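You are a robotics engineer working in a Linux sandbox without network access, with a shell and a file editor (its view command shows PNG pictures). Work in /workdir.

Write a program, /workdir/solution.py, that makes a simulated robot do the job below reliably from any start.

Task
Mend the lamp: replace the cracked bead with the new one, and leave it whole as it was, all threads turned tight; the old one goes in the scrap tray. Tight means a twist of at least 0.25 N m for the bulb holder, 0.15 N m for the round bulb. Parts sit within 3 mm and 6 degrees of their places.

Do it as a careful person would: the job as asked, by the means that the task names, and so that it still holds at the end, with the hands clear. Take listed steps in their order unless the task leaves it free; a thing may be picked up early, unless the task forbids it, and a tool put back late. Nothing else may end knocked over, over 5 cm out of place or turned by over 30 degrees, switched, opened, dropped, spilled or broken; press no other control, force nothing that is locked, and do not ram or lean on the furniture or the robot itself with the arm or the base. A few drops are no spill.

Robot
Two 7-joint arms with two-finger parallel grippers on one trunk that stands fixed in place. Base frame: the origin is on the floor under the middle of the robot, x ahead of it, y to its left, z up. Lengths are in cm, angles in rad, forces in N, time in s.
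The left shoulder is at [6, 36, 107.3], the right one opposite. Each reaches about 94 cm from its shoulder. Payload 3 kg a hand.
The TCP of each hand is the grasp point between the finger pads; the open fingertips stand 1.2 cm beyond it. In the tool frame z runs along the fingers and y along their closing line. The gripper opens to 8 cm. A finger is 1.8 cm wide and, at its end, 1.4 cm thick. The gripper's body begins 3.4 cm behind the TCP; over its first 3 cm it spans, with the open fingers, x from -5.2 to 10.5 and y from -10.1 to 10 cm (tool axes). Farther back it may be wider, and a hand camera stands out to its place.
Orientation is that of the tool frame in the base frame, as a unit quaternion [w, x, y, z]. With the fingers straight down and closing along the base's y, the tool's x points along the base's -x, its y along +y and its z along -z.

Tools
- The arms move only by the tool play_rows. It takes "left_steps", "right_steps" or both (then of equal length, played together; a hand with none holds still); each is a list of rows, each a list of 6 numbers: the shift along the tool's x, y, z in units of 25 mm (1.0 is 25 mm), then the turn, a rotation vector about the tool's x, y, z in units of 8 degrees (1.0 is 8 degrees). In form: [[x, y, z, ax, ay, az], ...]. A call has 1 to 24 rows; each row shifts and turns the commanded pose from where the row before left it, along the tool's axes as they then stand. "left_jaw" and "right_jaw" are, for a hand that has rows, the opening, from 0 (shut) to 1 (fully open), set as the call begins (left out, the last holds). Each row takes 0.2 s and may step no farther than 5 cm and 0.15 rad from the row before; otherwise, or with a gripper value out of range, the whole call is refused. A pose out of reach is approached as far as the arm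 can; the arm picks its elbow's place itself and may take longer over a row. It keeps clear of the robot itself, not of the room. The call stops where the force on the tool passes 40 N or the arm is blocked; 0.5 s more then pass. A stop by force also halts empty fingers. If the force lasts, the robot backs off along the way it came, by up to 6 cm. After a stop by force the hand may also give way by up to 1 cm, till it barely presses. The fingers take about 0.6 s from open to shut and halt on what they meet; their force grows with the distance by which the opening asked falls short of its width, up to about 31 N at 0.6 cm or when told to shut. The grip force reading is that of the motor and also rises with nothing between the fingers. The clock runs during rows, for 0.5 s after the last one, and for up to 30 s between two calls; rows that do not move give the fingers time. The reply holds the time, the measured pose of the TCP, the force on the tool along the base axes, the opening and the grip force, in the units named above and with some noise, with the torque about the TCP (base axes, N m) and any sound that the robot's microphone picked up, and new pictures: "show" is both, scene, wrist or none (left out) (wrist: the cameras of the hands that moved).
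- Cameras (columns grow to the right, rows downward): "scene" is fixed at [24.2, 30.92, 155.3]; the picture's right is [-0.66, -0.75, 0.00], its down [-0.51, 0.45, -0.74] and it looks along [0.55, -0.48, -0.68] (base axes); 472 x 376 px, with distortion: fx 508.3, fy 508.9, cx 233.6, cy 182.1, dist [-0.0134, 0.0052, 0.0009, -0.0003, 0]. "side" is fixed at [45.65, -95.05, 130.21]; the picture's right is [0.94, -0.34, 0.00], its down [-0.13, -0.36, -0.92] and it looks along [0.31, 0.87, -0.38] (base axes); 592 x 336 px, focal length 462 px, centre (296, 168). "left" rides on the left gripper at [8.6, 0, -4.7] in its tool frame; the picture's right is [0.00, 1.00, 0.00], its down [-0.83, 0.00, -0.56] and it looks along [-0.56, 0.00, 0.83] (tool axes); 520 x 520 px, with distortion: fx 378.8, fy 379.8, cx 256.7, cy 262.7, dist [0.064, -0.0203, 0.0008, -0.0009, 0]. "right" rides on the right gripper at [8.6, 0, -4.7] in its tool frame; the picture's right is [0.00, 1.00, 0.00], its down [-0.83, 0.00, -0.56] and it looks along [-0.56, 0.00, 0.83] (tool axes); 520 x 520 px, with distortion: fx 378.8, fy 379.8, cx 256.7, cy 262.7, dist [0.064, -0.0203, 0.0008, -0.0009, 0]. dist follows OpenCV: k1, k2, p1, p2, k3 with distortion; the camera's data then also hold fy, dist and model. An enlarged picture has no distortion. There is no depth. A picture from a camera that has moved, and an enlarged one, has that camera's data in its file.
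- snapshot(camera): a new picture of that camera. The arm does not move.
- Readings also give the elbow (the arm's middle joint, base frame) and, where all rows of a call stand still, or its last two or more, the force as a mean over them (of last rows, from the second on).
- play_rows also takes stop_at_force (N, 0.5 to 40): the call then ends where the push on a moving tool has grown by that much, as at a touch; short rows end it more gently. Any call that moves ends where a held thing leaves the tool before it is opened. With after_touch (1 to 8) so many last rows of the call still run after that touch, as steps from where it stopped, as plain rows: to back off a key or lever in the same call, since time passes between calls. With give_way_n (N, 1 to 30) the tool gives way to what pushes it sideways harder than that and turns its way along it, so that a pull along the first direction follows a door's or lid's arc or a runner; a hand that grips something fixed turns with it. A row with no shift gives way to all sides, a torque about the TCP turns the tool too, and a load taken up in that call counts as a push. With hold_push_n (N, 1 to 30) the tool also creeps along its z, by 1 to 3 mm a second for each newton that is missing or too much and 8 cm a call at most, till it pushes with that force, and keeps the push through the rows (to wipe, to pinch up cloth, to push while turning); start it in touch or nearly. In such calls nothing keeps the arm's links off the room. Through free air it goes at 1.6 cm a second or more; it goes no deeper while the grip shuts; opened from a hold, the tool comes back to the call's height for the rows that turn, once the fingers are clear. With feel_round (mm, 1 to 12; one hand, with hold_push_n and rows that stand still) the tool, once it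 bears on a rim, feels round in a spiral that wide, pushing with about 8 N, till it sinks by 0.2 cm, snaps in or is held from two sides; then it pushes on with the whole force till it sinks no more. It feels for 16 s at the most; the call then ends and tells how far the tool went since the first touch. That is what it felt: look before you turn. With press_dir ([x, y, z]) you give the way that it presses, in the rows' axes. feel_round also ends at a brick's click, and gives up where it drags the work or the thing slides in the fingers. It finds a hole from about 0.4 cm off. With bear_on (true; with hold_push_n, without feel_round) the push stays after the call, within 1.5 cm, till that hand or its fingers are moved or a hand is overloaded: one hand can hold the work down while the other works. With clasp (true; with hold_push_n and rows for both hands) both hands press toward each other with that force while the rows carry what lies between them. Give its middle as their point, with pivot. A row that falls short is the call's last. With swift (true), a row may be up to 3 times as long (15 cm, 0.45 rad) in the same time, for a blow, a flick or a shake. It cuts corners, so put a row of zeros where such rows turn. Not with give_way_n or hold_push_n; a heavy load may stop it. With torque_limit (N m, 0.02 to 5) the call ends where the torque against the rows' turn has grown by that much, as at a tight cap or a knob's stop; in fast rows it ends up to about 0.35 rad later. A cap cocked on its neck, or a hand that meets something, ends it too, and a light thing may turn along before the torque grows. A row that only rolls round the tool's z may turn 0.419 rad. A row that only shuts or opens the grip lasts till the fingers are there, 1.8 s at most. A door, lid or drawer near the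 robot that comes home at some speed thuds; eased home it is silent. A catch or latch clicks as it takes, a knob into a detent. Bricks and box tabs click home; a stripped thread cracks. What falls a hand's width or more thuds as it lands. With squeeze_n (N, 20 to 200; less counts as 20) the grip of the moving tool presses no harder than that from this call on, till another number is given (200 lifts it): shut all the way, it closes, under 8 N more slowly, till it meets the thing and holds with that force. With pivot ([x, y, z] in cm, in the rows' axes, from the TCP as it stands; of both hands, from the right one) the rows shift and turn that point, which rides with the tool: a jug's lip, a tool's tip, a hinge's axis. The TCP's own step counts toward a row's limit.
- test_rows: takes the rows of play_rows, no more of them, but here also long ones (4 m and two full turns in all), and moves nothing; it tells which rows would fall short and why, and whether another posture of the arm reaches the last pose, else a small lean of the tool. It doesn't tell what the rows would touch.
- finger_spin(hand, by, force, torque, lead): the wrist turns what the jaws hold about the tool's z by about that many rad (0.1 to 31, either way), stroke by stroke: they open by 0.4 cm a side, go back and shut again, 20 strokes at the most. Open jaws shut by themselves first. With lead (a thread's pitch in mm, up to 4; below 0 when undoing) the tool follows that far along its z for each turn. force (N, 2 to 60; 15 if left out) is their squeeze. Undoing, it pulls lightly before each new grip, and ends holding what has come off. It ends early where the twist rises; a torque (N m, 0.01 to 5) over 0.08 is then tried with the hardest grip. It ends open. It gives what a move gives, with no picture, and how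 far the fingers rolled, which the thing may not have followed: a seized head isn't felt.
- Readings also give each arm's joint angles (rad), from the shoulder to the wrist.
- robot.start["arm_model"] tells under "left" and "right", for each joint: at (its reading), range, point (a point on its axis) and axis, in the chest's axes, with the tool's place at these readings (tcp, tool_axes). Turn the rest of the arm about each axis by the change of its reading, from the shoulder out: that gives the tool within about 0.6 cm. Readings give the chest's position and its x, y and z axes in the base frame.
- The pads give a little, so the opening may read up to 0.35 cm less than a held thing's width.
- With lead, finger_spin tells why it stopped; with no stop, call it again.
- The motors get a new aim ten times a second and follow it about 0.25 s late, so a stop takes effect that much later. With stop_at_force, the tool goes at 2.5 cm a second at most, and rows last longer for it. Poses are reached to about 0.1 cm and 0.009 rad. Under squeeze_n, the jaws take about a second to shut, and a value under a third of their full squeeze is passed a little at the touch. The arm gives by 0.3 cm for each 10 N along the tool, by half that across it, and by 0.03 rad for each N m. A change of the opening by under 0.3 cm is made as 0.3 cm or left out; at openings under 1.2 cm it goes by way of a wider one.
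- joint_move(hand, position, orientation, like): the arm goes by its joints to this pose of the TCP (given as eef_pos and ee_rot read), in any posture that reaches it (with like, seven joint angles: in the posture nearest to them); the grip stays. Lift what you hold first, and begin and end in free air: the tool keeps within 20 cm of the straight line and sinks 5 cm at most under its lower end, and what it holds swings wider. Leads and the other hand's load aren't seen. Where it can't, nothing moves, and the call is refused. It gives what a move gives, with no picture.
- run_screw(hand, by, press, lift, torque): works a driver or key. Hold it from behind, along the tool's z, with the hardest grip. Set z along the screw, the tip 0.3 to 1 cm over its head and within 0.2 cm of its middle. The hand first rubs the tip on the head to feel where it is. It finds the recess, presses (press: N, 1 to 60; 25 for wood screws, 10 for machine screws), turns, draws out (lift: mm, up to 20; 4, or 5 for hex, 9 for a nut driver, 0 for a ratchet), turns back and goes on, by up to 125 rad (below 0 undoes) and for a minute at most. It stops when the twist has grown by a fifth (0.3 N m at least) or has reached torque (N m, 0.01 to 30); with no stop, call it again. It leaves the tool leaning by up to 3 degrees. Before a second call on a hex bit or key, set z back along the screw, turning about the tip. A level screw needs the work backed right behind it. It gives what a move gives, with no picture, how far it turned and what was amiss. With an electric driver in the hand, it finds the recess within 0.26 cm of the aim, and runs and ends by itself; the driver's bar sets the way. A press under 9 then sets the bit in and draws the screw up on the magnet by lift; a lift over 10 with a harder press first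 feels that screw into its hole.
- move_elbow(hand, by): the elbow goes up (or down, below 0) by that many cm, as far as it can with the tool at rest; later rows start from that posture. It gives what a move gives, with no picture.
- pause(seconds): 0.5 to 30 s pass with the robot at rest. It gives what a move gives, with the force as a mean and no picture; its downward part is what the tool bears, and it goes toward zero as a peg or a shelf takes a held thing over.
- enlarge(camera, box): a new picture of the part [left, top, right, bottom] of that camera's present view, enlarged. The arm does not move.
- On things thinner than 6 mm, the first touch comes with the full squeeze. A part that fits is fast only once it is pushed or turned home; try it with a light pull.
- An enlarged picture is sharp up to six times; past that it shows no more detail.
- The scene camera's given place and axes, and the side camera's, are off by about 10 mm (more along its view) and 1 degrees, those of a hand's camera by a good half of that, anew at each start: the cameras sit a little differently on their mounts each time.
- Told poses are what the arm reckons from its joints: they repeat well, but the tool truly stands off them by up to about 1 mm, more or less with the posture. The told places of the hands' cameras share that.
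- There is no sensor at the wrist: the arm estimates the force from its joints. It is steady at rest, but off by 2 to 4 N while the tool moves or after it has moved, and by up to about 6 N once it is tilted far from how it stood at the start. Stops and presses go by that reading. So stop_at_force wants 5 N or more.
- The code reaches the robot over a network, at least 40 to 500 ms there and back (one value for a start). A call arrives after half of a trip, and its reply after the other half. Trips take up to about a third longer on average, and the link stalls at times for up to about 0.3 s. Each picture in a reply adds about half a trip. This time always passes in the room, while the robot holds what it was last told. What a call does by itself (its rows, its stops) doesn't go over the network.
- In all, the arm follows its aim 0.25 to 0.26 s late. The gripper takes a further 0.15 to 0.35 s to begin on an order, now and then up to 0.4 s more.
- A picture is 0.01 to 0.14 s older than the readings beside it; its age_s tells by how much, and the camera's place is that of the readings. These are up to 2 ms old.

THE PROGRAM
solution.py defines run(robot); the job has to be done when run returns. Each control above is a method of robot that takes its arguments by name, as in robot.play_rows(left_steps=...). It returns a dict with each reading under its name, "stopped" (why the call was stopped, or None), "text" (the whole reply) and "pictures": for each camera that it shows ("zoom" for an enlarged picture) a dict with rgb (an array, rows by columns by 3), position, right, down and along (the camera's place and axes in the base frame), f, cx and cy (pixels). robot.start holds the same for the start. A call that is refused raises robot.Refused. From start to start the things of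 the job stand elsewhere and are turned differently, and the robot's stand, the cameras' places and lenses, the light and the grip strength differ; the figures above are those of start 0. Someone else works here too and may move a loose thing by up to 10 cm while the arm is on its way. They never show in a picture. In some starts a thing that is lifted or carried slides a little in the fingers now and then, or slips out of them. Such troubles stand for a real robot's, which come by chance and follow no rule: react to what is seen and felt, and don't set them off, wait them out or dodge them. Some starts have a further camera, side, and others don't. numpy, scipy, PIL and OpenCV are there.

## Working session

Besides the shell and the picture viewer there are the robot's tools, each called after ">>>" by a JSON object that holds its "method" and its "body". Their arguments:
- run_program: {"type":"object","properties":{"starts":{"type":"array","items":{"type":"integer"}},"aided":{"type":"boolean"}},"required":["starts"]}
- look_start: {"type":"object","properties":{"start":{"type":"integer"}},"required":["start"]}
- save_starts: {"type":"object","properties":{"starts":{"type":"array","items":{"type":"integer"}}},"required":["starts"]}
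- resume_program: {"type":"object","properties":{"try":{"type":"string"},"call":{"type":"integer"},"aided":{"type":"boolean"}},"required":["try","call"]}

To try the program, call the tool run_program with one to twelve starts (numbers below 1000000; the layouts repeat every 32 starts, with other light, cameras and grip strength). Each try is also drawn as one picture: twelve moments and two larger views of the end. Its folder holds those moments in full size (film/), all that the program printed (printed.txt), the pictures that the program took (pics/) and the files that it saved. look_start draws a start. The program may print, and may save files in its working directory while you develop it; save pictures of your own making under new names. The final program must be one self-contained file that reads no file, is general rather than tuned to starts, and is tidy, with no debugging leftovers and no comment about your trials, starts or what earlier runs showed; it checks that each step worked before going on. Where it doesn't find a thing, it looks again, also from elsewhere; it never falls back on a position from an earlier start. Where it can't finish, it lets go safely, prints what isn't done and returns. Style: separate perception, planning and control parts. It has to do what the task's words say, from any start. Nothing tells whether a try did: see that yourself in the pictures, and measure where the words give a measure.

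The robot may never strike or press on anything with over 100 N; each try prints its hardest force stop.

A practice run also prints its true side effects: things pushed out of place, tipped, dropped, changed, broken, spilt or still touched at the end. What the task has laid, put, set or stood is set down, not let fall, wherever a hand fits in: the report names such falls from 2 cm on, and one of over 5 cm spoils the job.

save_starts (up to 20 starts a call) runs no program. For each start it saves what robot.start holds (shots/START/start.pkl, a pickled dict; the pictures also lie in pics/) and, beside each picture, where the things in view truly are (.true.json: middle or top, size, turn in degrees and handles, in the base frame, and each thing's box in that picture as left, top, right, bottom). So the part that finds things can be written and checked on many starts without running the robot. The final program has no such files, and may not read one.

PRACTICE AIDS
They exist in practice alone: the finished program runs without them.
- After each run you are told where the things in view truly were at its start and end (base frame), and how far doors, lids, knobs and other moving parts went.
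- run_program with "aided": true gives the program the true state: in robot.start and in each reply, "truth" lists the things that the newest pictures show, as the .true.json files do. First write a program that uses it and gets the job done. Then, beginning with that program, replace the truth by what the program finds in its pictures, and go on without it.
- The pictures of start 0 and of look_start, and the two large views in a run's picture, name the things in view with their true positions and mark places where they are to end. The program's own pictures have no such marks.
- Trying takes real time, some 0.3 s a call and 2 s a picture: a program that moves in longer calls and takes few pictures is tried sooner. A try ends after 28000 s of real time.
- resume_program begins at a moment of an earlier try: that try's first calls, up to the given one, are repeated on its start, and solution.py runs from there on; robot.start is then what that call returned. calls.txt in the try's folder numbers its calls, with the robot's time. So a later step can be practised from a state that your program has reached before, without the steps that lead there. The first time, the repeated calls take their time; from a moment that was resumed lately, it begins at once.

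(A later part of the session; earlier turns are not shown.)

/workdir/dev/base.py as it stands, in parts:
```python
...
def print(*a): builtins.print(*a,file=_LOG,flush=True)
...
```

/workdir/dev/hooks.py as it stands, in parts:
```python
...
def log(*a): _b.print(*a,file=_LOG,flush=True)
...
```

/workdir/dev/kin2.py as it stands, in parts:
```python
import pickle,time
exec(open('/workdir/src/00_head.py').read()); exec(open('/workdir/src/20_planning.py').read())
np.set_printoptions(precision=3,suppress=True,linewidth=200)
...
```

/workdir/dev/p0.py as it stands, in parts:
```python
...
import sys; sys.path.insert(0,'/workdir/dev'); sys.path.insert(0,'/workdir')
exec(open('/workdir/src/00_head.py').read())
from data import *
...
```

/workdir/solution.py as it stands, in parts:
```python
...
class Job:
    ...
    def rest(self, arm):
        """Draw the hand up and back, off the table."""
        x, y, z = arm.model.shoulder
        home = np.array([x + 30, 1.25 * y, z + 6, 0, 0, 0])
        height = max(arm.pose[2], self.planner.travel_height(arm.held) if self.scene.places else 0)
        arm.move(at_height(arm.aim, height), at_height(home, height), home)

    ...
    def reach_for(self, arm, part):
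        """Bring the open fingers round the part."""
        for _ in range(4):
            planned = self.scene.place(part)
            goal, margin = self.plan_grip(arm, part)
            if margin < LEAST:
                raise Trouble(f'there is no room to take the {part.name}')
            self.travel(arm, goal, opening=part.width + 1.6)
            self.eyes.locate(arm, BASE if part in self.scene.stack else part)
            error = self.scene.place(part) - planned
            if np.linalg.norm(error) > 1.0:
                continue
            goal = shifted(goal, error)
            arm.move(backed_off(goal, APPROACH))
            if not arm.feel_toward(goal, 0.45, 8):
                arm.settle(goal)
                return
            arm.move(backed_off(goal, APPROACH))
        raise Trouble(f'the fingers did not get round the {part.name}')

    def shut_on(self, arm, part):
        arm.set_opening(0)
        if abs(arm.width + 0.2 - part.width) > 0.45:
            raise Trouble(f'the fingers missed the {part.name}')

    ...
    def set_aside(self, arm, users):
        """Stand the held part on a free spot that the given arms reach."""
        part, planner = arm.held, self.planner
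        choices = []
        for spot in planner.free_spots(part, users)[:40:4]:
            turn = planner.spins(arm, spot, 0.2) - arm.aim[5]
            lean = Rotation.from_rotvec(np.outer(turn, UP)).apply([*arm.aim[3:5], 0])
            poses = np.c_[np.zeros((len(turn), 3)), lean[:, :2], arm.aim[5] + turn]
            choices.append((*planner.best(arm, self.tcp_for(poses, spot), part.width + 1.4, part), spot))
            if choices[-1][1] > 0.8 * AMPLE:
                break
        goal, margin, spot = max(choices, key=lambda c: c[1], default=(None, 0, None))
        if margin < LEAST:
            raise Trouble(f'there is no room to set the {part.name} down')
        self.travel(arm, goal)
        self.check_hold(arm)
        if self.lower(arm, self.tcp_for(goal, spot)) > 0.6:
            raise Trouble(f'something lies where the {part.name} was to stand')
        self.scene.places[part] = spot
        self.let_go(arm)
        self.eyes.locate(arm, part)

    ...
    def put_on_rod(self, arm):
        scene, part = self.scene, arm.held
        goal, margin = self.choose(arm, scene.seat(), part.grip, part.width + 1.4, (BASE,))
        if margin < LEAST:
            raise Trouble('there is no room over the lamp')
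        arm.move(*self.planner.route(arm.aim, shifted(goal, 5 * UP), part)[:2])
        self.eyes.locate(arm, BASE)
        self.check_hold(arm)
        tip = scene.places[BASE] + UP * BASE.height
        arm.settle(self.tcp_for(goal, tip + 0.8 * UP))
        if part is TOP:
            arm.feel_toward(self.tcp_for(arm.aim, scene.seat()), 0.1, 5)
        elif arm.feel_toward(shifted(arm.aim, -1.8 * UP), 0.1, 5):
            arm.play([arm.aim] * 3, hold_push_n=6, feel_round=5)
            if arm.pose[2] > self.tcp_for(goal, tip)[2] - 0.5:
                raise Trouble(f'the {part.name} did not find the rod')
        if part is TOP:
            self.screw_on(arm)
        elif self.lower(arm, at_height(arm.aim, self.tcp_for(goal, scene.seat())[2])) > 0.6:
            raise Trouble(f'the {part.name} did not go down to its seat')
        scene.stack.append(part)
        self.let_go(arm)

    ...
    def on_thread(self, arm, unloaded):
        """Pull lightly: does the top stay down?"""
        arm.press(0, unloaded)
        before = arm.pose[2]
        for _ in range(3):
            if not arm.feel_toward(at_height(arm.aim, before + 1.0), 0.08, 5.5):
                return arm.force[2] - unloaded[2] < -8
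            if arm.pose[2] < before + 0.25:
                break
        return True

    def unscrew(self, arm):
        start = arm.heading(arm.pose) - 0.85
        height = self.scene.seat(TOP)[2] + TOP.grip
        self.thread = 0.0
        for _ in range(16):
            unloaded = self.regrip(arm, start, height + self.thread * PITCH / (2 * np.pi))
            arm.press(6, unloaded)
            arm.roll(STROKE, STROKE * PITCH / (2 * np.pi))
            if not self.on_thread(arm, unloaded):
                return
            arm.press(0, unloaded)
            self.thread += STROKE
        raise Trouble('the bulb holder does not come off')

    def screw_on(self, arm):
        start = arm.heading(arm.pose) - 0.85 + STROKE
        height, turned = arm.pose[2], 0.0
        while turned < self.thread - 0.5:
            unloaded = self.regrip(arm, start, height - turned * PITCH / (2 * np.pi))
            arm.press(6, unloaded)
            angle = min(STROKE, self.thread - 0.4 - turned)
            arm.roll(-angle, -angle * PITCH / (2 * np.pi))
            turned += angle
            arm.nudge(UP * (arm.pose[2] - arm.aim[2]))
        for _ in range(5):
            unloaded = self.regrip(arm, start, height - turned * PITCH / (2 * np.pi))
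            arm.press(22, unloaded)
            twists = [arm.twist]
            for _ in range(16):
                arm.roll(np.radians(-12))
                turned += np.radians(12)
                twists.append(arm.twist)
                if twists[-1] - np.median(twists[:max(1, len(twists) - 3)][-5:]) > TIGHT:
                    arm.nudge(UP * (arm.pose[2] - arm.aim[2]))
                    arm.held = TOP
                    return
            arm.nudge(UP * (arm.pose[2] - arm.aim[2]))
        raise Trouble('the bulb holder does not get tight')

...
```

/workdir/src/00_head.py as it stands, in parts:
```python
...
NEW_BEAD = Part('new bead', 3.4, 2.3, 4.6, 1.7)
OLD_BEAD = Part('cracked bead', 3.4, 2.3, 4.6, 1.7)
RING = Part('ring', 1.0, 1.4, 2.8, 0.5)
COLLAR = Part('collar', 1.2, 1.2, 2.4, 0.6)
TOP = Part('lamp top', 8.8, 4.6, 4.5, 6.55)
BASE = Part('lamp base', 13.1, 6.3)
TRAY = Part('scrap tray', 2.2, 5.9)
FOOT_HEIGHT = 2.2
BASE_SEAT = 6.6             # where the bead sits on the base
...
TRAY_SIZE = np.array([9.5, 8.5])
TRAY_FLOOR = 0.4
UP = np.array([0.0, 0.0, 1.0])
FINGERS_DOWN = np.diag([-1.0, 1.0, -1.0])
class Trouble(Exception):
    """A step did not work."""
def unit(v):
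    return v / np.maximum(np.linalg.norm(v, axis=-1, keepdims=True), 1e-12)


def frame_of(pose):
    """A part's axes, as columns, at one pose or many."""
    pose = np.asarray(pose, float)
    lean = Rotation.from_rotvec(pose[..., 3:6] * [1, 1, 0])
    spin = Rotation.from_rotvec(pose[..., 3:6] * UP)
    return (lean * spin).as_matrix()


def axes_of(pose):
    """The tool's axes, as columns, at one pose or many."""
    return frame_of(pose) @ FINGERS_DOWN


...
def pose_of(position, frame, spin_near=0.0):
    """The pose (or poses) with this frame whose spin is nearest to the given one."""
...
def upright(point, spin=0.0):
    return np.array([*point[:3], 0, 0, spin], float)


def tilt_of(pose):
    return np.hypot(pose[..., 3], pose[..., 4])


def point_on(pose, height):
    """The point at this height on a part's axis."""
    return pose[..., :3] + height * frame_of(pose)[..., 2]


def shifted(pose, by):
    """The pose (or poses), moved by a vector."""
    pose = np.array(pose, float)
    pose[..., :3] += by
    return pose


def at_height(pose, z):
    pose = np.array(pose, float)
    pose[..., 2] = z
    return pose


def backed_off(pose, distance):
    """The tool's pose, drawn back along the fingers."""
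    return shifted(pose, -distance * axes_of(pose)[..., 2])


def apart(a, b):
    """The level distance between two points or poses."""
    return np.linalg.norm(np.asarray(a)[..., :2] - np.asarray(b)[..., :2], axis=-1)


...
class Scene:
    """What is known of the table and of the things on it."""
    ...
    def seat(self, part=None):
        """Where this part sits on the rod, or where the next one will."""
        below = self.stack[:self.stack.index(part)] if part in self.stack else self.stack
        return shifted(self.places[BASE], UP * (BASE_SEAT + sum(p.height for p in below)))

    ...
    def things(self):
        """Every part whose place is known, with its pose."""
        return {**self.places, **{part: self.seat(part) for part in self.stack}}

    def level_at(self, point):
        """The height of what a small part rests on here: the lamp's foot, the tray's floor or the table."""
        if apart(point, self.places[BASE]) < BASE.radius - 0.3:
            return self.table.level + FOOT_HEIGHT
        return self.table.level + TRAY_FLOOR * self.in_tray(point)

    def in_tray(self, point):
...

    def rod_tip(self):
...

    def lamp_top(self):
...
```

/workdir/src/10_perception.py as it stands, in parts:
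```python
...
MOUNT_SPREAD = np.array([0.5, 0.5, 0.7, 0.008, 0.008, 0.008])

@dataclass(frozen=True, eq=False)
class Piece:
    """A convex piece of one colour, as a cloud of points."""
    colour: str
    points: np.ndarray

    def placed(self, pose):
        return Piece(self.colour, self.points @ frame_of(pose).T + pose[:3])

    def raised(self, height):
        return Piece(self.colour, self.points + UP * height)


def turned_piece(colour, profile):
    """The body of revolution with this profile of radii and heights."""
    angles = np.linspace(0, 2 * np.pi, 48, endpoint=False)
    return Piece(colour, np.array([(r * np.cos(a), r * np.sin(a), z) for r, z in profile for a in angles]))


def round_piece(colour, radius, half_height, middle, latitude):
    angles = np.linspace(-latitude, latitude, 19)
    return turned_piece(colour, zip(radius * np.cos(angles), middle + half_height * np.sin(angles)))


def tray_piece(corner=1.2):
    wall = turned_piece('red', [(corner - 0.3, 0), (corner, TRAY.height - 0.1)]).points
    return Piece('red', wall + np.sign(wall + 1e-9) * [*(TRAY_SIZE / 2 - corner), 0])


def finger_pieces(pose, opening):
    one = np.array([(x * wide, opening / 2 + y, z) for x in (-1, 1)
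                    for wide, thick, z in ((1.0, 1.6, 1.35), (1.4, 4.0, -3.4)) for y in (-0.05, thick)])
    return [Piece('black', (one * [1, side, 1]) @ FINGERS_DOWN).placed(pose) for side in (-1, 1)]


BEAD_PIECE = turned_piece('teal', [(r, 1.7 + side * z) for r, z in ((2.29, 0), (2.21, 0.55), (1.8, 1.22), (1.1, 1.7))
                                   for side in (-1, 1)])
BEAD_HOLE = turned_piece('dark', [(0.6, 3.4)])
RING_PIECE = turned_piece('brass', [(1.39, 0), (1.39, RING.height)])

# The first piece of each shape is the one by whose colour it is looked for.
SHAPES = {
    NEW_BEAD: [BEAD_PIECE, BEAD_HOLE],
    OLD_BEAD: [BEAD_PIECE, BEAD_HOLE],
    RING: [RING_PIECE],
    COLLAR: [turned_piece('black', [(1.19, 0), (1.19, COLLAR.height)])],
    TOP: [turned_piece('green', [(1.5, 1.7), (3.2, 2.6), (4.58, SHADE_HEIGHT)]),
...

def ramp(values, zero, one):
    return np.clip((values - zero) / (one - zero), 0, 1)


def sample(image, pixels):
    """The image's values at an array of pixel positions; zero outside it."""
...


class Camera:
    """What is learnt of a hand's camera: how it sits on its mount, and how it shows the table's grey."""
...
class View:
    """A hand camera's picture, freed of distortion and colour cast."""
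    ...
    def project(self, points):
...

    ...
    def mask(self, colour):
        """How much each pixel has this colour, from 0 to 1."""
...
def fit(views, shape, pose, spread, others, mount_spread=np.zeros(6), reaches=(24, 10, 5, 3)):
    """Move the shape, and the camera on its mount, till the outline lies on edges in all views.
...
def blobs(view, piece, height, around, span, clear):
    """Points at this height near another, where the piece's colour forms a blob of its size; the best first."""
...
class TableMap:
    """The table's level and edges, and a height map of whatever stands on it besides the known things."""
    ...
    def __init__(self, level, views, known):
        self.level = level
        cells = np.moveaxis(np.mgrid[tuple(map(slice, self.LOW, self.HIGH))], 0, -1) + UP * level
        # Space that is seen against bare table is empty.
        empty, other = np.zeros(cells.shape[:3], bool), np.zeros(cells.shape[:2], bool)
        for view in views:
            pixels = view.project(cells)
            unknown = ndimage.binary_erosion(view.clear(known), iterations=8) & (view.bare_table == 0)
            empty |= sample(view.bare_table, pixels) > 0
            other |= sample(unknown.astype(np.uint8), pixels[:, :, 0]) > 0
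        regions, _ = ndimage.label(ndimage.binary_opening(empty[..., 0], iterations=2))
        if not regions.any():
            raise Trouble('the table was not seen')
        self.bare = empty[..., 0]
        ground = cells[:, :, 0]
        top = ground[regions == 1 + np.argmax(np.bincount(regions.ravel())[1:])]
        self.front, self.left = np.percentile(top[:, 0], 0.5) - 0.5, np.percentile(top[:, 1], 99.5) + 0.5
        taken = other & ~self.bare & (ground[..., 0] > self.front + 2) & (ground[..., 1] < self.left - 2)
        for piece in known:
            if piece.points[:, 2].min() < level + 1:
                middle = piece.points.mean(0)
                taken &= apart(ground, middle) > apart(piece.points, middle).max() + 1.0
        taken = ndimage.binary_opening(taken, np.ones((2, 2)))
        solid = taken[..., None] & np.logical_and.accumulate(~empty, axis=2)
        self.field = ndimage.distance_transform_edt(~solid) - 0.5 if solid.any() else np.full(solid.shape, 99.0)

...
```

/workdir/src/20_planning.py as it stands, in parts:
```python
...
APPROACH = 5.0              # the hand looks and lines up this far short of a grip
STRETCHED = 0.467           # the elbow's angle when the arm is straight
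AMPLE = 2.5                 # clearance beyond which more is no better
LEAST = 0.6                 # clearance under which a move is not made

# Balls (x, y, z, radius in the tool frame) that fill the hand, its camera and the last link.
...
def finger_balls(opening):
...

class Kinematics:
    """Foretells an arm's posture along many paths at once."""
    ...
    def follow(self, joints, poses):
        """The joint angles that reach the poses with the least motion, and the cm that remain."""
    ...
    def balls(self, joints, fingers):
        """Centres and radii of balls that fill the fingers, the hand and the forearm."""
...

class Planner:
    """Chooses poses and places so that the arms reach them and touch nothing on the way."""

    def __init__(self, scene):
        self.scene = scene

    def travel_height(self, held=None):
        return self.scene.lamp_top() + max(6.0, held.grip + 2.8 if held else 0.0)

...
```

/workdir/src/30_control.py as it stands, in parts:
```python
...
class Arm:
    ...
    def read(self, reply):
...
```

View /workdir/view/m.png

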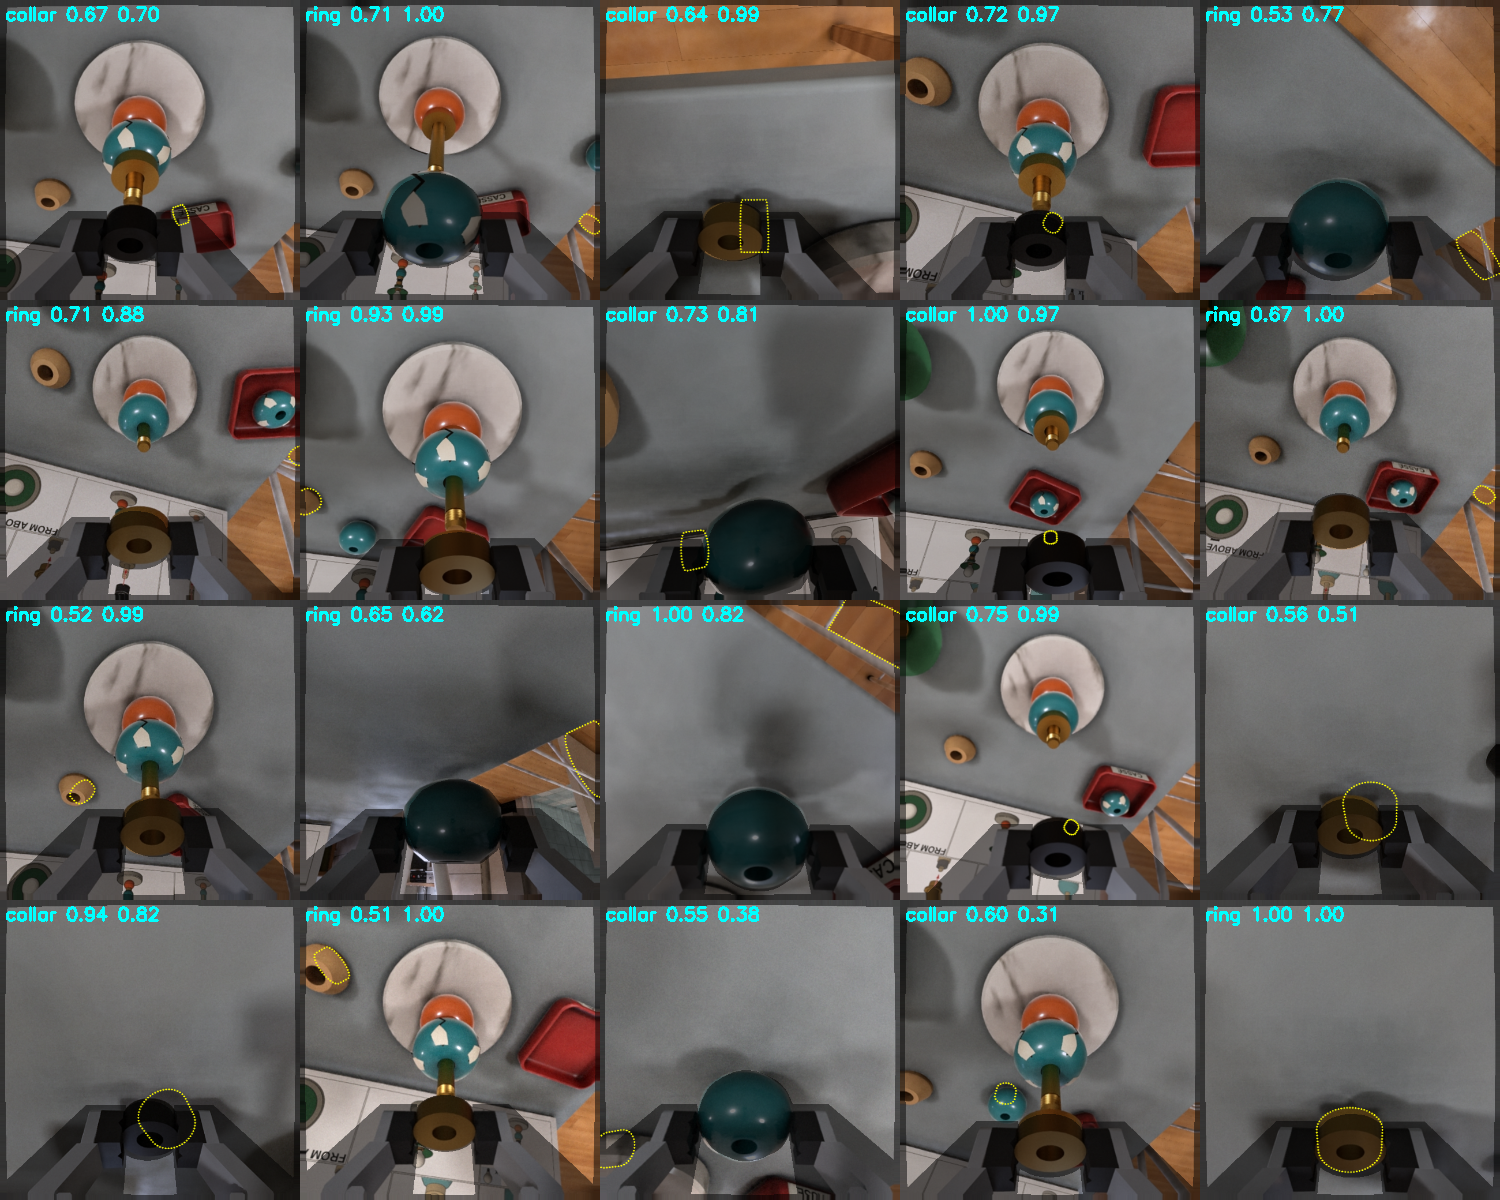

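```bash
cd /workdir && python - <<'E'
import re,glob,json
for r in ['019_start0']+[f'020_start{s}' for s in (2,4,6,7,10,12)]:
    L=open(f'runs/{r}/log.txt').read().split('\n')
    rows=[(float(m[1]),float(m[2]),int(m[3]),int(m[4])) for l in L for m in [re.search(r'F \[.*? (-?[\d.]+) *\] M (-?[\d.]+) .* foot (-?\d+) hold (-?\d+)',l)] if m]
    idx=[json.loads(l) for l in open(f'runs/{r}/index.jsonl')]
    rel=lambda t:((t['bulb holder']['yaw']-t['marble lamp foot']['yaw']+180)%360-180,(t['round bulb']['yaw']-t['bulb holder']['yaw']+180)%360-180)
    print(r,'start',rel(idx[8]['truth']),'end',rel(idx[-1]['truth']),' '.join(f'{h}:{m:.2f}'+(f'({f-rows[-24][2]:+d})' if abs(f-rows[-24][2])>1 else '') for z,m,f,h in rows[-20:-1]),'Fz',rows[-5][0])
E
grep -n "show=" dev/e*.py | head -3; sed -n '/> unscrew/,+22p' runs/020_start4/log.txt | cut -c1-200
```

```text
019_start0 start (0.0, 0.0) end (-72.0, 0.0) 62:0.06 62:0.05 50:0.02 38:0.16 26:0.01 14:-0.05 2:0.07 -10:0.07 -22:-0.05 -34:0.10 -46:0.09 -58:0.08 -70:0.27 -81:0.22 -93:0.18 -105:0.45 -115:0.53 -116:0.69(-10) -117:-0.02(-11) Fz 19.0
020_start2 start (0.0, 0.0) end (-113.0, 0.0) -33:-0.14 -45:-0.11 -57:0.04 -69:0.14 -81:0.09 -92:0.06 -104:0.31 -111:0.45(-4) -112:-0.12(-5) -112:-0.13(-5) -112:-0.19(-5) -112:-0.19(-5) -111:-0.16(-5) -111:-0.08(-5) -111:-0.03(-5) -111:0.00(-5) -111:0.02(-5) -112:0.62(-11) -113:-0.09(-12) Fz 16.0
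020_start4 start (0.0, 0.0) end (-110.0, 0.0) -49:0.00 -61:0.17 -73:0.18 -85:0.30 -96:0.28 -106:0.45(-2) -109:0.60(-10) -109:0.09(-11) -109:0.06(-11) -109:-0.10(-11) -109:-0.10(-11) -109:-0.08(-11) -109:-0.03(-11) -109:-0.07(-11) -109:-0.10(-11) -109:-0.09(-11) -109:-0.09(-11) -110:0.63(-19) -110:0.01(-20) Fz 17.1
020_start6 start (0.0, 0.0) end (-111.0, 0.0) 69:-0.18 69:-0.17 69:-0.14 57:-0.11 45:0.00 33:-0.16 21:0.06 9:-0.07 -3:0.04 -15:0.03 -27:-0.07 -39:0.07 -51:-0.07 -63:0.13 -75:0.10 -87:0.13 -99:0.33 -110:0.76 -111:0.20 Fz 17.4
020_start7 start (0.0, 0.0) end (-105.0, 0.0) 73:0.02 73:0.01 73:-0.03 61:0.00 49:-0.14 37:0.09 25:-0.02 13:0.05 1:0.07 -11:-0.09 -23:0.00 -34:-0.04 -47:0.02 -59:0.07 -70:0.16 -82:0.30 -94:0.37 -104:0.52 -104:0.17(-2) Fz 18.0
020_start10 start (0.0, 0.0) end (-108.0, 0.0) 71:-0.14 71:-0.16 71:-0.15 59:-0.13 47:-0.04 34:-0.20 22:-0.10 11:-0.08 -1:-0.19 -14:-0.06 -26:0.04 -38:-0.07 -50:-0.06 -62:0.01 -73:-0.02 -85:0.28 -97:0.32 -108:0.52 -108:0.19 Fz 17.9
020_start12 start (0.0, 0.0) end (-114.0, 0.0) -49:0.27 -61:0.28 -73:0.32 -85:0.47 -97:0.57 -107:0.67 -112:0.75(-8) -112:0.25(-9) -112:0.08(-9) -112:0.08(-9) -112:0.05(-9) -112:0.09(-9) -112:0.09(-9) -112:0.12(-9) -112:0.12(-9) -112:0.12(-9) -112:0.13(-9) -113:0.84(-18) -114:0.24(-19) Fz 13.0
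dev/e11.py:25:    o=shift(b,h,[0,0,2],n=4,still=2,show='wrist'); print('lifted',o['right_mean force']); tr(o,'foot','holder','bulb','shade','collar')
dev/e11.py:30:    b.move(h,[*P,p[2]],ori(),show='wrist')
dev/e11.py:31:    b.move(h,[*P,74+top+0.4],ori(),show='wrist')
> unscrew right
> regrip right -0.56 92.80
      [26] 48.6 r n1 right_jaw=0.71 [ 63.94 -18.48  92.75] F [0.8 1.  0.2] M 0.12 w 5.7 q4 1.98 q7 0.20 foot -104 hold 0 z86.2
      [27] 50.0 r n3  [ 63.93 -18.46  92.76] F [ 0.1 -0.6 -0.8] M 0.07 w 5.7 q4 1.99 q7 1.01 foot -104 hold 0 z86.2
      [28] 51.0 r n1  [ 63.93 -18.48  92.76] F [-0.1  1.1 -1.3] M 0.1 w 5.7 q4 1.99 q7 1.01 foot -104 hold 0 z86.2
> shut_on right lamp top
      [29] 52.9 r n1 right_jaw=0.00 [ 63.91 -18.52  92.76] F [-0.6 -0.4 -1.2] M 0.1 w 4.3 q4 2.00 q7 1.00 foot -104 hold 0 z86.2
< regrip [-0.08  1.06 -1.28] cpu 0.0
      [30] 54.3 r n3  [ 63.92 -18.51  92.75] F [-2.5 -1.4  4.6] M 0.1 w 4.3 q4 2.00 q7 1.00 foot -104 hold 0 z86.2
      [31] 56.9 r n9  [ 63.94 -18.51  92.8 ] F [-1.  -0.5  2.8] M 0.0 w 4.3 q4 1.96 q7 -2.05 foot -104 hold -170 z86.2
> on_thread right [-0.08  1.06 -1.28]
      [32] 58.3 r n3  [ 63.95 -18.51  92.8 ] F [-0.8 -1.4  0.7] M 0.01 w 4.3 q4 1.96 q7 -2.05 foot -104 hold -170 z86.2
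      [33] 59.6 r n3  [ 63.94 -18.51  92.8 ] F [-0.1 -1.1 -1.5] M 0.01 w 4.3 q4 1.96 q7 -2.05 foot -104 hold -170 z86.2
      [34] 61.2 r n12 stop_at_force=5.50 [ 63.95 -18.51  92.8 ] F [-0.4 -1.1 -1.7] M 0.01 w 4.3 q4 1.96 q7 -2.05 foot -104 hold -170 z86.2 stopped in row 4 (right hand): the force on the tool changed 
< on_thread True cpu 0.0
> regrip right -0.56 92.85
      [35] 62.6 r n1 right_jaw=0.71 [ 63.95 -18.51  92.8 ] F [-0.2 -1.2 -1.7] M 0.02 w 5.7 q4 1.96 q7 -2.05 foot -104 hold -170 z86.2
      [36] 65.2 r n9  [ 63.89 -18.48  92.79] F [0.4 0.1 1.8] M -0.13 w 5.7 q4 1.99 q7 1.00 foot -104 hold -170 z86.2
      [37] 66.1 r n1  [ 63.92 -18.51  92.91] F [-0.3 -0.1  0. ] M -0.1 w 5.7 q4 1.99 q7 0.99 foot -104 hold -170 z86.2
> shut_on right lamp top
      [38] 68.0 r n1 right_jaw=0.00 [ 63.88 -18.49  92.89] F [0.  0.6 0.3] M -0.09 w 4.3 q4 1.99 q7 0.99 foot -104 hold -170 z86.2
< regrip [-0.3 -0.1  0. ] cpu 0.0
      [39] 69.4 r n3  [ 63.88 -18.49  92.88] F [-2.4  0.3  6.6] M -0.1 w 4.3 q4 1.99 q7 0.99 foot -104 hold -170 z86.2
```

```bash
cd /workdir && python - <<'E'
s=open('src/10_perception.py').read()
def rep(a,b):
    global s
    assert s.count(a)==1,(s.count(a),a); s=s.replace(a,b)
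rep("((2.29, 0), (2.21, 0.55), (1.8, 1.22), (1.1, 1.7))","((2.3, 0), (2.22, 0.55), (1.82, 1.22), (1.12, 1.7))")
rep('''def ramp(values''','''def solid(part, pose):
    """All the part's points at a pose."""
    return np.vstack([piece.placed(pose).points for piece in SHAPES[part]])


def ramp(values''')
rep("solid = taken[..., None]","filled = taken[..., None]")
rep("ndimage.distance_transform_edt(~solid) - 0.5 if solid.any() else np.full(solid.shape, 99.0)","ndimage.distance_transform_edt(~filled) - 0.5 if filled.any() else np.full(filled.shape, 99.0)")
rep("""        self.bare = empty[..., 0]
""","")
rep("other & ~self.bare &","other & ~empty[..., 0] &")
a=s.index('@dataclass\nclass Sighting')
s=s[:a]+'''@dataclass
class Sighting:
    pose: np.ndarray
    shown: float
    support: float


class Eyes:
    """Finds the things in views, and keeps the scene up to date."""

    # Besides upright, a dropped part may come to rest at these tilts.
    TILTS = {TOP: np.radians([52, 126]), RING: [np.pi / 2], COLLAR: [np.pi / 2]}
    # The least share of the outline that must be in sight, and of that on edges, for a find to count.
    ENOUGH = {RING: (0.75, 0.7), COLLAR: (0.75, 0.7), NEW_BEAD: (0.5, 0.55), OLD_BEAD: (0.5, 0.45),
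              TOP: (0.3, 0.6), BASE: (0.25, 0.6), TRAY: (0.45, 0.5)}

    def __init__(self, scene):
        self.scene = scene

    def shape(self, part):
        if part is not BASE:
            return SHAPES[part]
        shape = SHAPES[BASE] + [RING_PIECE.raised(BASE_SEAT - RING.height)]
        covered = BASE_SEAT + sum(p.height for p in self.scene.stack)
        if covered < BASE.height:
            shape.append(turned_piece('brass', [(0.5, covered), (0.5, BASE.height - 0.15), (0.38, BASE.height)]))
        return shape

    def pieces(self, without=()):
        return [piece.placed(pose) for part, pose in self.scene.things().items() if part not in without
                for piece in self.shape(part) if piece is not BEAD_HOLE]

    def whole_lamp(self):
        """The base and all that is on it, as one shape."""
        shape, height = self.shape(BASE), BASE_SEAT
        for part in self.scene.stack:
            shape = shape + [piece.raised(height) for piece in SHAPES[part] if piece is not BEAD_HOLE]
            height += part.height
        return shape

    # ---- at the start

    def find_lamp(self, views):
        """Find the whole lamp while the table's level is not known yet. True if it was found."""
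        shape = self.whole_lamp()
        bead, shade = (next(p for p in shape if p.colour == colour) for colour in ('orange', 'green'))
        guesses = []
        for view in views:
            for level in view.position[2] - np.arange(30, 70, 2.0):
                beads, shades = (blobs(view, p, level + p.points[:, 2].mean(), view.position, 50, view.clear())[:4]
                                 for p in (bead, shade))
                guesses += [(apart(a, b), upright([*a[:2], level])) for a in beads for b in shades]
        for _, guess in sorted(guesses, key=lambda g: g[0])[:6]:
            views[0].camera.mount = np.zeros(6)
            pose, matches = fit(views, shape, guess, [2, 2, 2, 0, 0, 0], [], MOUNT_SPREAD)
            if any(m.shown > 0.3 and m.support > 0.55 for m in matches):
                self.scene.places[BASE] = pose
                return True
        return False

    def calibrate(self, views, spread):
        """Fit the camera's mount to views of the lamp, whose place is known to this spread."""
        scene = self.scene
        scene.places[BASE], matches = fit(views, self.whole_lamp(), scene.places[BASE], [spread] * 3 + [0] * 3,
                                          self.pieces((BASE, TRAY, *scene.stack)), MOUNT_SPREAD, (40, 24, 10, 5, 3))
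        views[0].camera.calibrated = np.median([m.support for m in matches]) > 0.6

    def map_table(self, views):
        self.scene.table = TableMap(self.scene.places[BASE][2], views, self.pieces())

    # ---- single things

    def refine(self, view, part, pose, spread, reaches=(24, 10, 5, 3)):
        """Fit a part to one view; it tilts about the point by which it is gripped."""
        shape = [piece.raised(-part.grip) for piece in self.shape(part)]
        centred = np.r_[point_on(pose, part.grip), pose[3:]]
        centred, (found,) = fit([view], shape, centred, spread, self.pieces((part, TRAY)), reaches=reaches)
        return Sighting(np.r_[point_on(centred, -part.grip), centred[3:]], found.shown, found.support)

    def counts(self, part, sighting):
        shown, support = self.ENOUGH[part]
        return sighting.shown > shown and sighting.support > support

    def looks_right(self, view, part, pose):
        """Is the silhouette filled with the part's colour? Only the cracked bead has pale chips."""
        if part is BASE:
            return True
        key, *rest = (piece.placed(pose) for piece in SHAPES[part])
        inside = ndimage.binary_erosion(view.clear([key]) < view.clear(rest), iterations=2)
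        if not inside.any() or view.mask(key.colour)[inside].mean() < (0.3 if part is TRAY else 0.5):
            return False
        chips = ndimage.binary_opening(inside & (view.mask('pale') > 0.5) & (view.hsv[..., 0] < 80))
        return key.colour != 'teal' or (chips.sum() > 0.025 * inside.sum()) == (part is OLD_BEAD)

    def on_table(self, view, part, point):
        """Is there bare table round the point, or the lamp's foot or the tray under it?"""
        table = self.scene.table
        angles = np.linspace(0, 2 * np.pi, 32, endpoint=False)
        around = view.project(point + (1.3 * part.radius + 0.6) * np.c_[np.cos(angles), np.sin(angles), 0 * angles])
        bare = sample(view.bare_table, around).sum() / max(sample(view.clear(), around).sum(), 8)
        within = point[0] > table.front and point[1] < table.left
        return within and (bare > 0.2 or part is BASE or self.level_under(part, point) > table.level)

    def level_under(self, part, point):
        return self.scene.table.level if part in (BASE, TRAY) else self.scene.level_at(point)

    def resting(self, part, point, tilt, way):
        """The pose in which the part rests at this tilt, with its first piece over the point."""
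        pose = np.array([0, 0, 0, -tilt * np.sin(way), tilt * np.cos(way), way])
        aside = point - SHAPES[part][0].placed(pose).points.mean(0)
        return shifted(pose, [*aside[:2], self.level_under(part, point) - solid(part, pose)[:, 2].min()])

    def find(self, view, part, around, span):
        """The pose of a thing that rests within the span of a point, or None."""
        key, level = SHAPES[part][0], self.scene.table.level
        clear = view.clear([p for p in self.pieces((part,)) if p.colour == key.colour])
        points = [p for rise in (0, FOOT_HEIGHT)
                  for p in blobs(view, key, level + rise + key.points[:, 2].mean(), around, span, clear)
                  if abs(self.level_under(part, p) - level - rise) < 1 and self.on_table(view, part, p)][:6]
        spins = np.arange(6) * np.pi / 6 if part is TRAY else [0]
        spread = [1.5, 1.5, 0.04, 0, 0, 0.3 * (part is TRAY)]
        found = [self.refine(view, part, self.resting(part, p, 0, spin), spread) for p in points for spin in spins]
        if not any(self.counts(part, s) and s.support > 0.85 for s in found):
            found += [self.refine(view, part, self.resting(part, p, tilt, way), [1.5, 1.5, 0.1, 0.2, 0.2, 0])
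                      for p in points[:3] for tilt in self.TILTS.get(part, ()) for way in np.arange(8) * np.pi / 4]
        found = [s for s in found if self.counts(part, s) and self.looks_right(view, part, s.pose)]
        best = max(found, key=lambda s: s.support - 0.005 * apart(s.pose, around) - 0.05 * tilt_of(s.pose), default=None)
        return best and best.pose

    def on_rod(self, view, part):
        """The part's pose if it is on top of the stack, or None."""
        if part is TOP:
            found = self.refine(view, part, self.scene.seat(part), [0.2, 0.2, 0.5, 0, 0, 0])
        else:
            found = self.refine(view, part, self.scene.seat(part), [0.12, 0.12, 0.08, 0, 0, 0], (6, 4, 3))
        seen = found.shown > 0.2 and found.support > 0.35 and self.looks_right(view, part, found.pose)
        return found.pose if seen else None

    def follow_base(self, view):
        """Take the base's place anew if the view shows it. True if it does."""
        found = self.refine(view, BASE, self.scene.places[BASE], [0.5, 0.5, 0.08, 0, 0, 0])
        pose = found.pose if self.counts(BASE, found) else self.find(view, BASE, found.pose, 15)
        if pose is not None:
            self.scene.places[BASE] = pose
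        return pose is not None

    def spot(self, view, part, around):
        """Look for a thing on the rod, then near a point, then all over the table. True if it was seen."""
        scene = self.scene
        if part is BASE:
            return self.follow_base(view)
        was_on_rod = part in scene.stack
        if was_on_rod:
            self.follow_base(view)
        scene.forget(part)
        if part is not TRAY and TOP not in scene.stack and self.on_rod(view, part) is not None:
            scene.stack.append(part)
            return was_on_rod or self.follow_base(view)
        for span in (3, 40):
            pose = self.find(view, part, around, span)
            if pose is not None:
                scene.places[part] = pose
                return True
        return False

    def in_hand(self, view, part, expected):
        """The pose of a held part, which may have slid or swung in the fingers."""
        spread = [0.06, 0.06, 0.5, 0.04, 0.04, 0] if part is TOP else [0.15, 0.15, 0.5, 0, 0, 0]
        found = self.refine(view, part, expected, spread)
        return found.pose if found.support > 0.35 else expected


'''
open('src/10_perception.py','w').write(s)
s=open('src/00_head.py').read()
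rep('''    def level_at(''','''    def forget(self, part):
        self.places.pop(part, None)
        if part in self.stack:
            self.stack.remove(part)

    def level_at(''')
open('src/00_head.py','w').write(s)

s=open('src/20_planning.py').read()
rep("LEAST = 0.6                 # clearance under which a move is not made\n","""FAIR = 1.5                  # clearance under which the other arm is thought of
LEAST = 0.4                 # clearance under which a move is not made
PALM = 3.25                 # nothing between the fingers may come farther behind the TCP
CAMERA, CAMERA_AXIS = np.array([8.6, 0, -4.7]), np.array([-0.56, 0, 0.83])
""")
a=s.index('class Planner:')
s=s[:a]+'''@dataclass
class Plan:
    pose: np.ndarray
    margin: float           # the least clearance or spare reach on the way there


def attitudes(arm, point, pitches=(0,), rolls=(0,)):
    """Tool poses at a point for every spin that the wrist allows, and these pitches and rolls in degrees.

    A pitch turns the hand about its closing line, the camera going up; a roll tips that line.
    """
    spins = arm.heading(point) + arm.model.outward * np.arange(-3.4, 1.9, 0.2)
    angles = np.stack(np.meshgrid(spins, np.radians(pitches), np.radians(rolls)), -1).reshape(-1, 3)
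    return pose_of(np.tile(point[:3], (len(angles), 1)), Rotation.from_euler('ZYX', angles).as_matrix(), angles[:, 0])


class Planner:
    """Chooses poses and places so that the arms reach them and touch nothing on the way."""

    def __init__(self, scene):
        self.scene = scene

    # ---- ways and clearances

    def travel_height(self, held=None):
        return self.scene.lamp_top() + max(6.0, held.grip + 2.8 if held else 0.0)

    def gate(self, arm):
        """Where the hand comes to the table and leaves it: before the edge, well clear of the left corner."""
        table = self.scene.table
        point = [table.front - 6, min(arm.model.shoulder[1], table.left - 16), self.travel_height() + 6]
        return upright(point, arm.heading(point))

    def route(self, arm, goal):
        """Up, across, and down to just short of the goal (or goals)."""
        near, height = backed_off(goal, APPROACH), self.travel_height(arm.held)
        first = self.gate(arm) if arm.resting else at_height(arm.aim, max(arm.aim[2], height))
        return [first, at_height(near, np.maximum(height, near[..., 2])), near]

    def columns(self, without):
        """The known things as upright cylinders: x, y, radius, top."""
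        found = []
        for part, pose in self.scene.things().items():
            if part is BASE:
                x, y, z = pose[:3]
                found += [(x, y, BASE.radius, z + FOOT_HEIGHT), (x, y, 2.3, z + BASE_SEAT - 1)]
                found += [] if BASE in without else [(x, y, 0.6, z + BASE.height)]
            elif part is not TRAY and part not in without:
                for piece in SHAPES[part]:
                    points = piece.placed(pose).points
                    found.append((*points.mean(0)[:2], apart(points, points.mean(0)).max(), points[:, 2].max()))
        return found

    def distance(self, points, without=()):
        """From points to the nearest thing on or beside the table."""
        table, tray = self.scene.table, self.scene.places.get(TRAY)
        x, y, z = np.moveaxis(points, -1, 0)
        # A drying rack stands against the table's left edge and leans out over its front part.
        gaps = [(table.front + 26 - (z - table.level) / 3 - x, table.left + 1.5 - y)]
        gaps += [(np.hypot(x - cx, y - cy) - radius, z - top) for cx, cy, radius, top in self.columns(without)]
        if tray is not None:
            to_wall = (np.abs((points - tray[:3]) @ frame_of(tray))[..., :2] - TRAY_SIZE / 2 + 0.15).max(-1)
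            gaps.append((np.abs(to_wall) - 0.15, z - tray[2] - TRAY.height))
        return np.min([table.distance(points)] + [np.hypot(np.maximum(a, 0), np.maximum(b, 0)) for a, b in gaps], axis=0)

    def margins(self, arm, goals, opening, without=()):
        """For each goal, the least clearance or spare reach on the way there."""
        model, fingers = arm.model, finger_balls(opening)
        corners = [np.broadcast_to(p, goals.shape) for p in [arm.aim, *self.route(arm, goals), goals]]
        joints = np.tile(arm.joints, (len(goals), 1))
        margin = np.full(len(goals), AMPLE)
        for leg, steps in enumerate((6, 12, 4, 3)):
            for share in np.arange(1, steps + 1) / steps:
                joints, short = model.follow(joints, corners[leg] + share * (corners[leg + 1] - corners[leg]))
                if leg == 0:
                    continue
                centres, radii = model.balls(joints, fingers)
                clearance = self.distance(centres, without) - radii
                above = centres[..., 2] - radii - self.scene.table.level
                to_limit = np.minimum(joints - model.limits[:, 0], model.limits[:, 1] - joints).min(1)
                margin = np.min([margin,
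                                 clearance[:, :len(fingers)].min(1) * 4,
                                 clearance[:, len(fingers):].min(1),
                                 above[:, len(fingers):].min(1) + 0.7,
                                 (joints[:, 3] - STRETCHED - 0.15) * 9,
                                 (to_limit - 0.08) * 12,
                                 (0.3 - short) * 12], axis=0)
        return margin

    def best(self, arm, goals, opening, without=(), cost=0.0, limit=AMPLE):
        """The best of the goals; plain poses are preferred. The limit caps each goal's margin."""
        margin = np.minimum(self.margins(arm, goals, opening, without), limit)
        effort = 0.06 * np.abs(goals[:, 5] - arm.aim[5]) + 0.08 * np.abs(goals[:, 5] - arm.heading(goals))
        choice = np.argmax(margin - effort - 0.3 * tilt_of(goals) - cost - 10 * (margin < LEAST))
        return Plan(goals[choice], margin[choice])

    # ---- looking

    def vantage(self, arm, point, taken=(), distances=(30, 38)):
        """A pose from which the camera has the point in its middle, from another side than those taken."""
        poses = attitudes(arm, point, (-20, 0, 20))
        poses = np.vstack([shifted(poses, -axes_of(poses) @ (CAMERA + d * CAMERA_AXIS)) for d in distances])
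        poses = poses[poses[:, 2] > self.travel_height(arm.held) - 2]
        alike = sum(np.maximum(1.6 - np.abs(poses[:, 5] - pose[5]), 0) for pose in taken)
        return self.best(arm, poses, 8, cost=alike + 0.03 * np.linalg.norm(poses[:, :3] - point[:3], axis=1))

    # ---- taking

    def rise_for_rod(self, poses):
        """How much higher the hand must be for its palm to clear the rod's tip."""
        along = axes_of(poses)[..., 2]
        behind = ((poses[..., :3] - self.scene.rod_tip()) * along).sum(-1) + 0.45 * np.sin(tilt_of(poses))
        return np.maximum(behind - PALM, 0) / -along[..., 2]

    def round_part(self, part, place, poses, on_rod):
        """The poses, moved to where the fingers reach well round the part, and how far short of that they stay."""
        poses = np.array(poses)
        poses[..., :3] = point_on(place, part.grip) - axes_of(poses)[..., 2] * (-0.3 if part is TOP else 0.5)
        tips = poses[..., 2, None] + axes_of(poses)[..., 2, :] @ finger_balls(part.width)[[0, 1, 2, 3, 6, 7, 8, 9], :3].T
        rise = np.maximum(solid(part, place)[:, 2].min() + 0.13 - tips.min(-1), 0)
        if on_rod:
            rise = np.maximum(rise, self.rise_for_rod(poses))
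        return shifted(poses, rise[..., None] * UP), rise

    def grips(self, arm, part, place, poses, on_rod):
        """Grips with these attitudes, their costs, and the things that the hand may come close to."""
        poses, rise = self.round_part(part, place, poses, on_rod)
        return poses, 1.2 * rise, (part, BASE, *self.scene.stack) if on_rod else (part,)

    def grip(self, arm, part, for_rod=False):
        """The best grip on a part; for the rod, one in which it can be put on there."""
        scene = self.scene
        place, on_rod, opening = scene.place(part), part in scene.stack, part.width + 1.6
        if tilt_of(place) > 0.3:
            return self.righting_grip(arm, part)
        pitches = (0,) if on_rod and part is not OLD_BEAD else (-15, 0, 15, 30, 44)
        rolls = (-12, 0, 12) if part in (NEW_BEAD, OLD_BEAD) and not (on_rod or for_rod) else (0,)
        poses, cost, near = self.grips(arm, part, place, attitudes(arm, place, pitches, rolls), on_rod)
        cost = cost + 2 * np.abs(axes_of(poses)[:, 2, 1]) + (part not in (NEW_BEAD, OLD_BEAD)) * tilt_of(poses)
        limit = AMPLE
        if for_rod:
            there, short, close = self.grips(arm, part, scene.seat(), attitudes(arm, scene.seat(), pitches), True)
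            limit = self.margins(arm, there, opening, close).reshape(len(pitches), -1).max(1).repeat(len(poses) // len(pitches))
            cost = cost + 0.7 * short
        return self.best(arm, poses, opening, near, cost, limit)

    def righting_grip(self, arm, part):
        """A grip on a fallen part in which the hand can turn it toward upright, about the closing line."""
        place = self.scene.place(part)
        way = np.arctan2(-place[3], place[4])
        swing = min(tilt_of(place), RIGHTING)
        angles = np.array([(way + side * np.pi, pitch, 0) for side in range(-3, 4) for pitch in np.radians(np.arange(-30, 64, 6))])
        poses = pose_of(np.zeros((len(angles), 3)), Rotation.from_euler('ZYX', angles).as_matrix(), angles[:, 0])
        afterwards = angles[:, 1] - swing * np.cos(angles[:, 0] - way)
        askew = np.arccos(np.clip(frame_of(poses)[:, :, 2] @ frame_of(place)[:, 2], -1, 1))
        usable = (np.abs(poses[:, 5] - arm.heading(place)) < 3.5) & (askew < (1.2 if part is TOP else 2.2))
        usable &= (afterwards > (-0.7 if part is TOP else -0.45)) & (afterwards < 0.9)
        if not usable.any():
            return Plan(place, -np.inf)
        poses, cost, near = self.grips(arm, part, place, poses[usable], False)
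        return self.best(arm, poses, part.width + 1.6, near, cost + np.abs(afterwards[usable]))

    # ---- putting

    def placing(self, arm, point, without=()):
        """The best pose that has the held part upright on a point, or as nearly so as it can be turned."""
        tilt = max(arm.fallen - RIGHTING, 0)
        spins = attitudes(arm, point)[:, 5]
        turns = Rotation.from_rotvec(np.outer(spins - arm.load()[5], UP))
        lean = turns.apply([*unit(arm.load()[3:5]) * tilt, 0])[:, :2]
        places = np.c_[np.tile(point[:3], (len(spins), 1)), lean, spins]
        places[:, 2] += point[2] - solid(arm.held, places[0])[:, 2].min()
        return self.best(arm, arm.tool_for(places), arm.held.width + 1.4, without)

    def mounting(self, arm):
        return self.placing(arm, self.scene.seat(), (BASE, *self.scene.stack))

    def setting_aside(self, arm, users, avoid=()):
        """The best pose that has the held part on a free spot which the given arms reach."""
        plans = []
        for spot in [s for s in self.free_spots(arm.held, users) if all(apart(s, a) > 6 for a in avoid)][:60:5]:
            plans.append(self.placing(arm, spot))
            if plans[-1].margin > 0.8 * AMPLE:
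                break
        return max(plans, key=lambda p: p.margin, default=Plan(arm.aim, -np.inf))

    def discarding(self, arm):
        """The best pose that has the cracked bead on the tray's floor."""
        tray = self.scene.places[TRAY]
        held = arm.held is OLD_BEAD
        middle = axes_of(arm.pose).T @ (point_on(arm.load(), OLD_BEAD.grip) - arm.pose[:3]) if held else 0.5 * UP
        toward = unit((arm.model.shoulder - tray[:3]) * [1, 1, 0])
        poses = attitudes(arm, tray[:3] + UP * (TRAY_FLOOR + 2.0), (-15, 0, 15, 30, 44, 54), (-12, 0, 12))
        poses = shifted(poses, -axes_of(poses) @ middle)
        poses, off_middle = np.vstack([poses, shifted(poses, 1.2 * toward)]), np.repeat([0, 0.5], len(poses))
        up = axes_of(arm.pose).T @ frame_of(arm.load())[:, 2] if held else -UP
        tipped = np.arccos(np.clip(axes_of(poses)[:, 2] @ up, -1, 1))
        return self.best(arm, poses, OLD_BEAD.width + 0.6, (OLD_BEAD,), off_middle + 0.8 * tipped)

    def free_spots(self, part, arms):
        """Free places on the table that these arms reach easily, the handiest first."""
        table, lamp = self.scene.table, self.scene.places[BASE]
        x, y = (g.ravel() for g in np.meshgrid(np.arange(table.front + 6, table.front + 34, 1.5),
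                                               np.arange(lamp[1] - 36, table.left - 6, 1.5)))
        spots = np.c_[x, y, np.full(len(x), table.level)]
        room = self.distance(spots + UP, (part,)) - part.radius
        headroom = self.distance(spots + UP * (part.grip + 5), (part,))
        reach = np.max([apart(spots, arm.model.shoulder) for arm in arms], axis=0)
        cost = (0.12 * apart(spots, lamp) + 0.5 * np.maximum(5 - room, 0)
                + 0.5 * np.maximum(11 - headroom, 0) + 0.3 * np.maximum(table.front + 11 - x, 0)
                + 0.3 * np.maximum(y - table.left + 13, 0) + 0.3 * np.maximum(reach - 70, 0))
        if len(arms) == 1:
            cost += 0.25 * np.maximum(y - lamp[1] + 13, 0)
        usable = (room > 2.8) & (reach < 78)
        return spots[usable][np.argsort(cost[usable])]


'''
rep("CAMERA, CAMERA_AXIS","RIGHTING = np.radians(66)   # how far a fallen part is turned up at one go\nCAMERA, CAMERA_AXIS")
open('src/20_planning.py','w').write(s)
E
cat > src/30_control.py <<'E'
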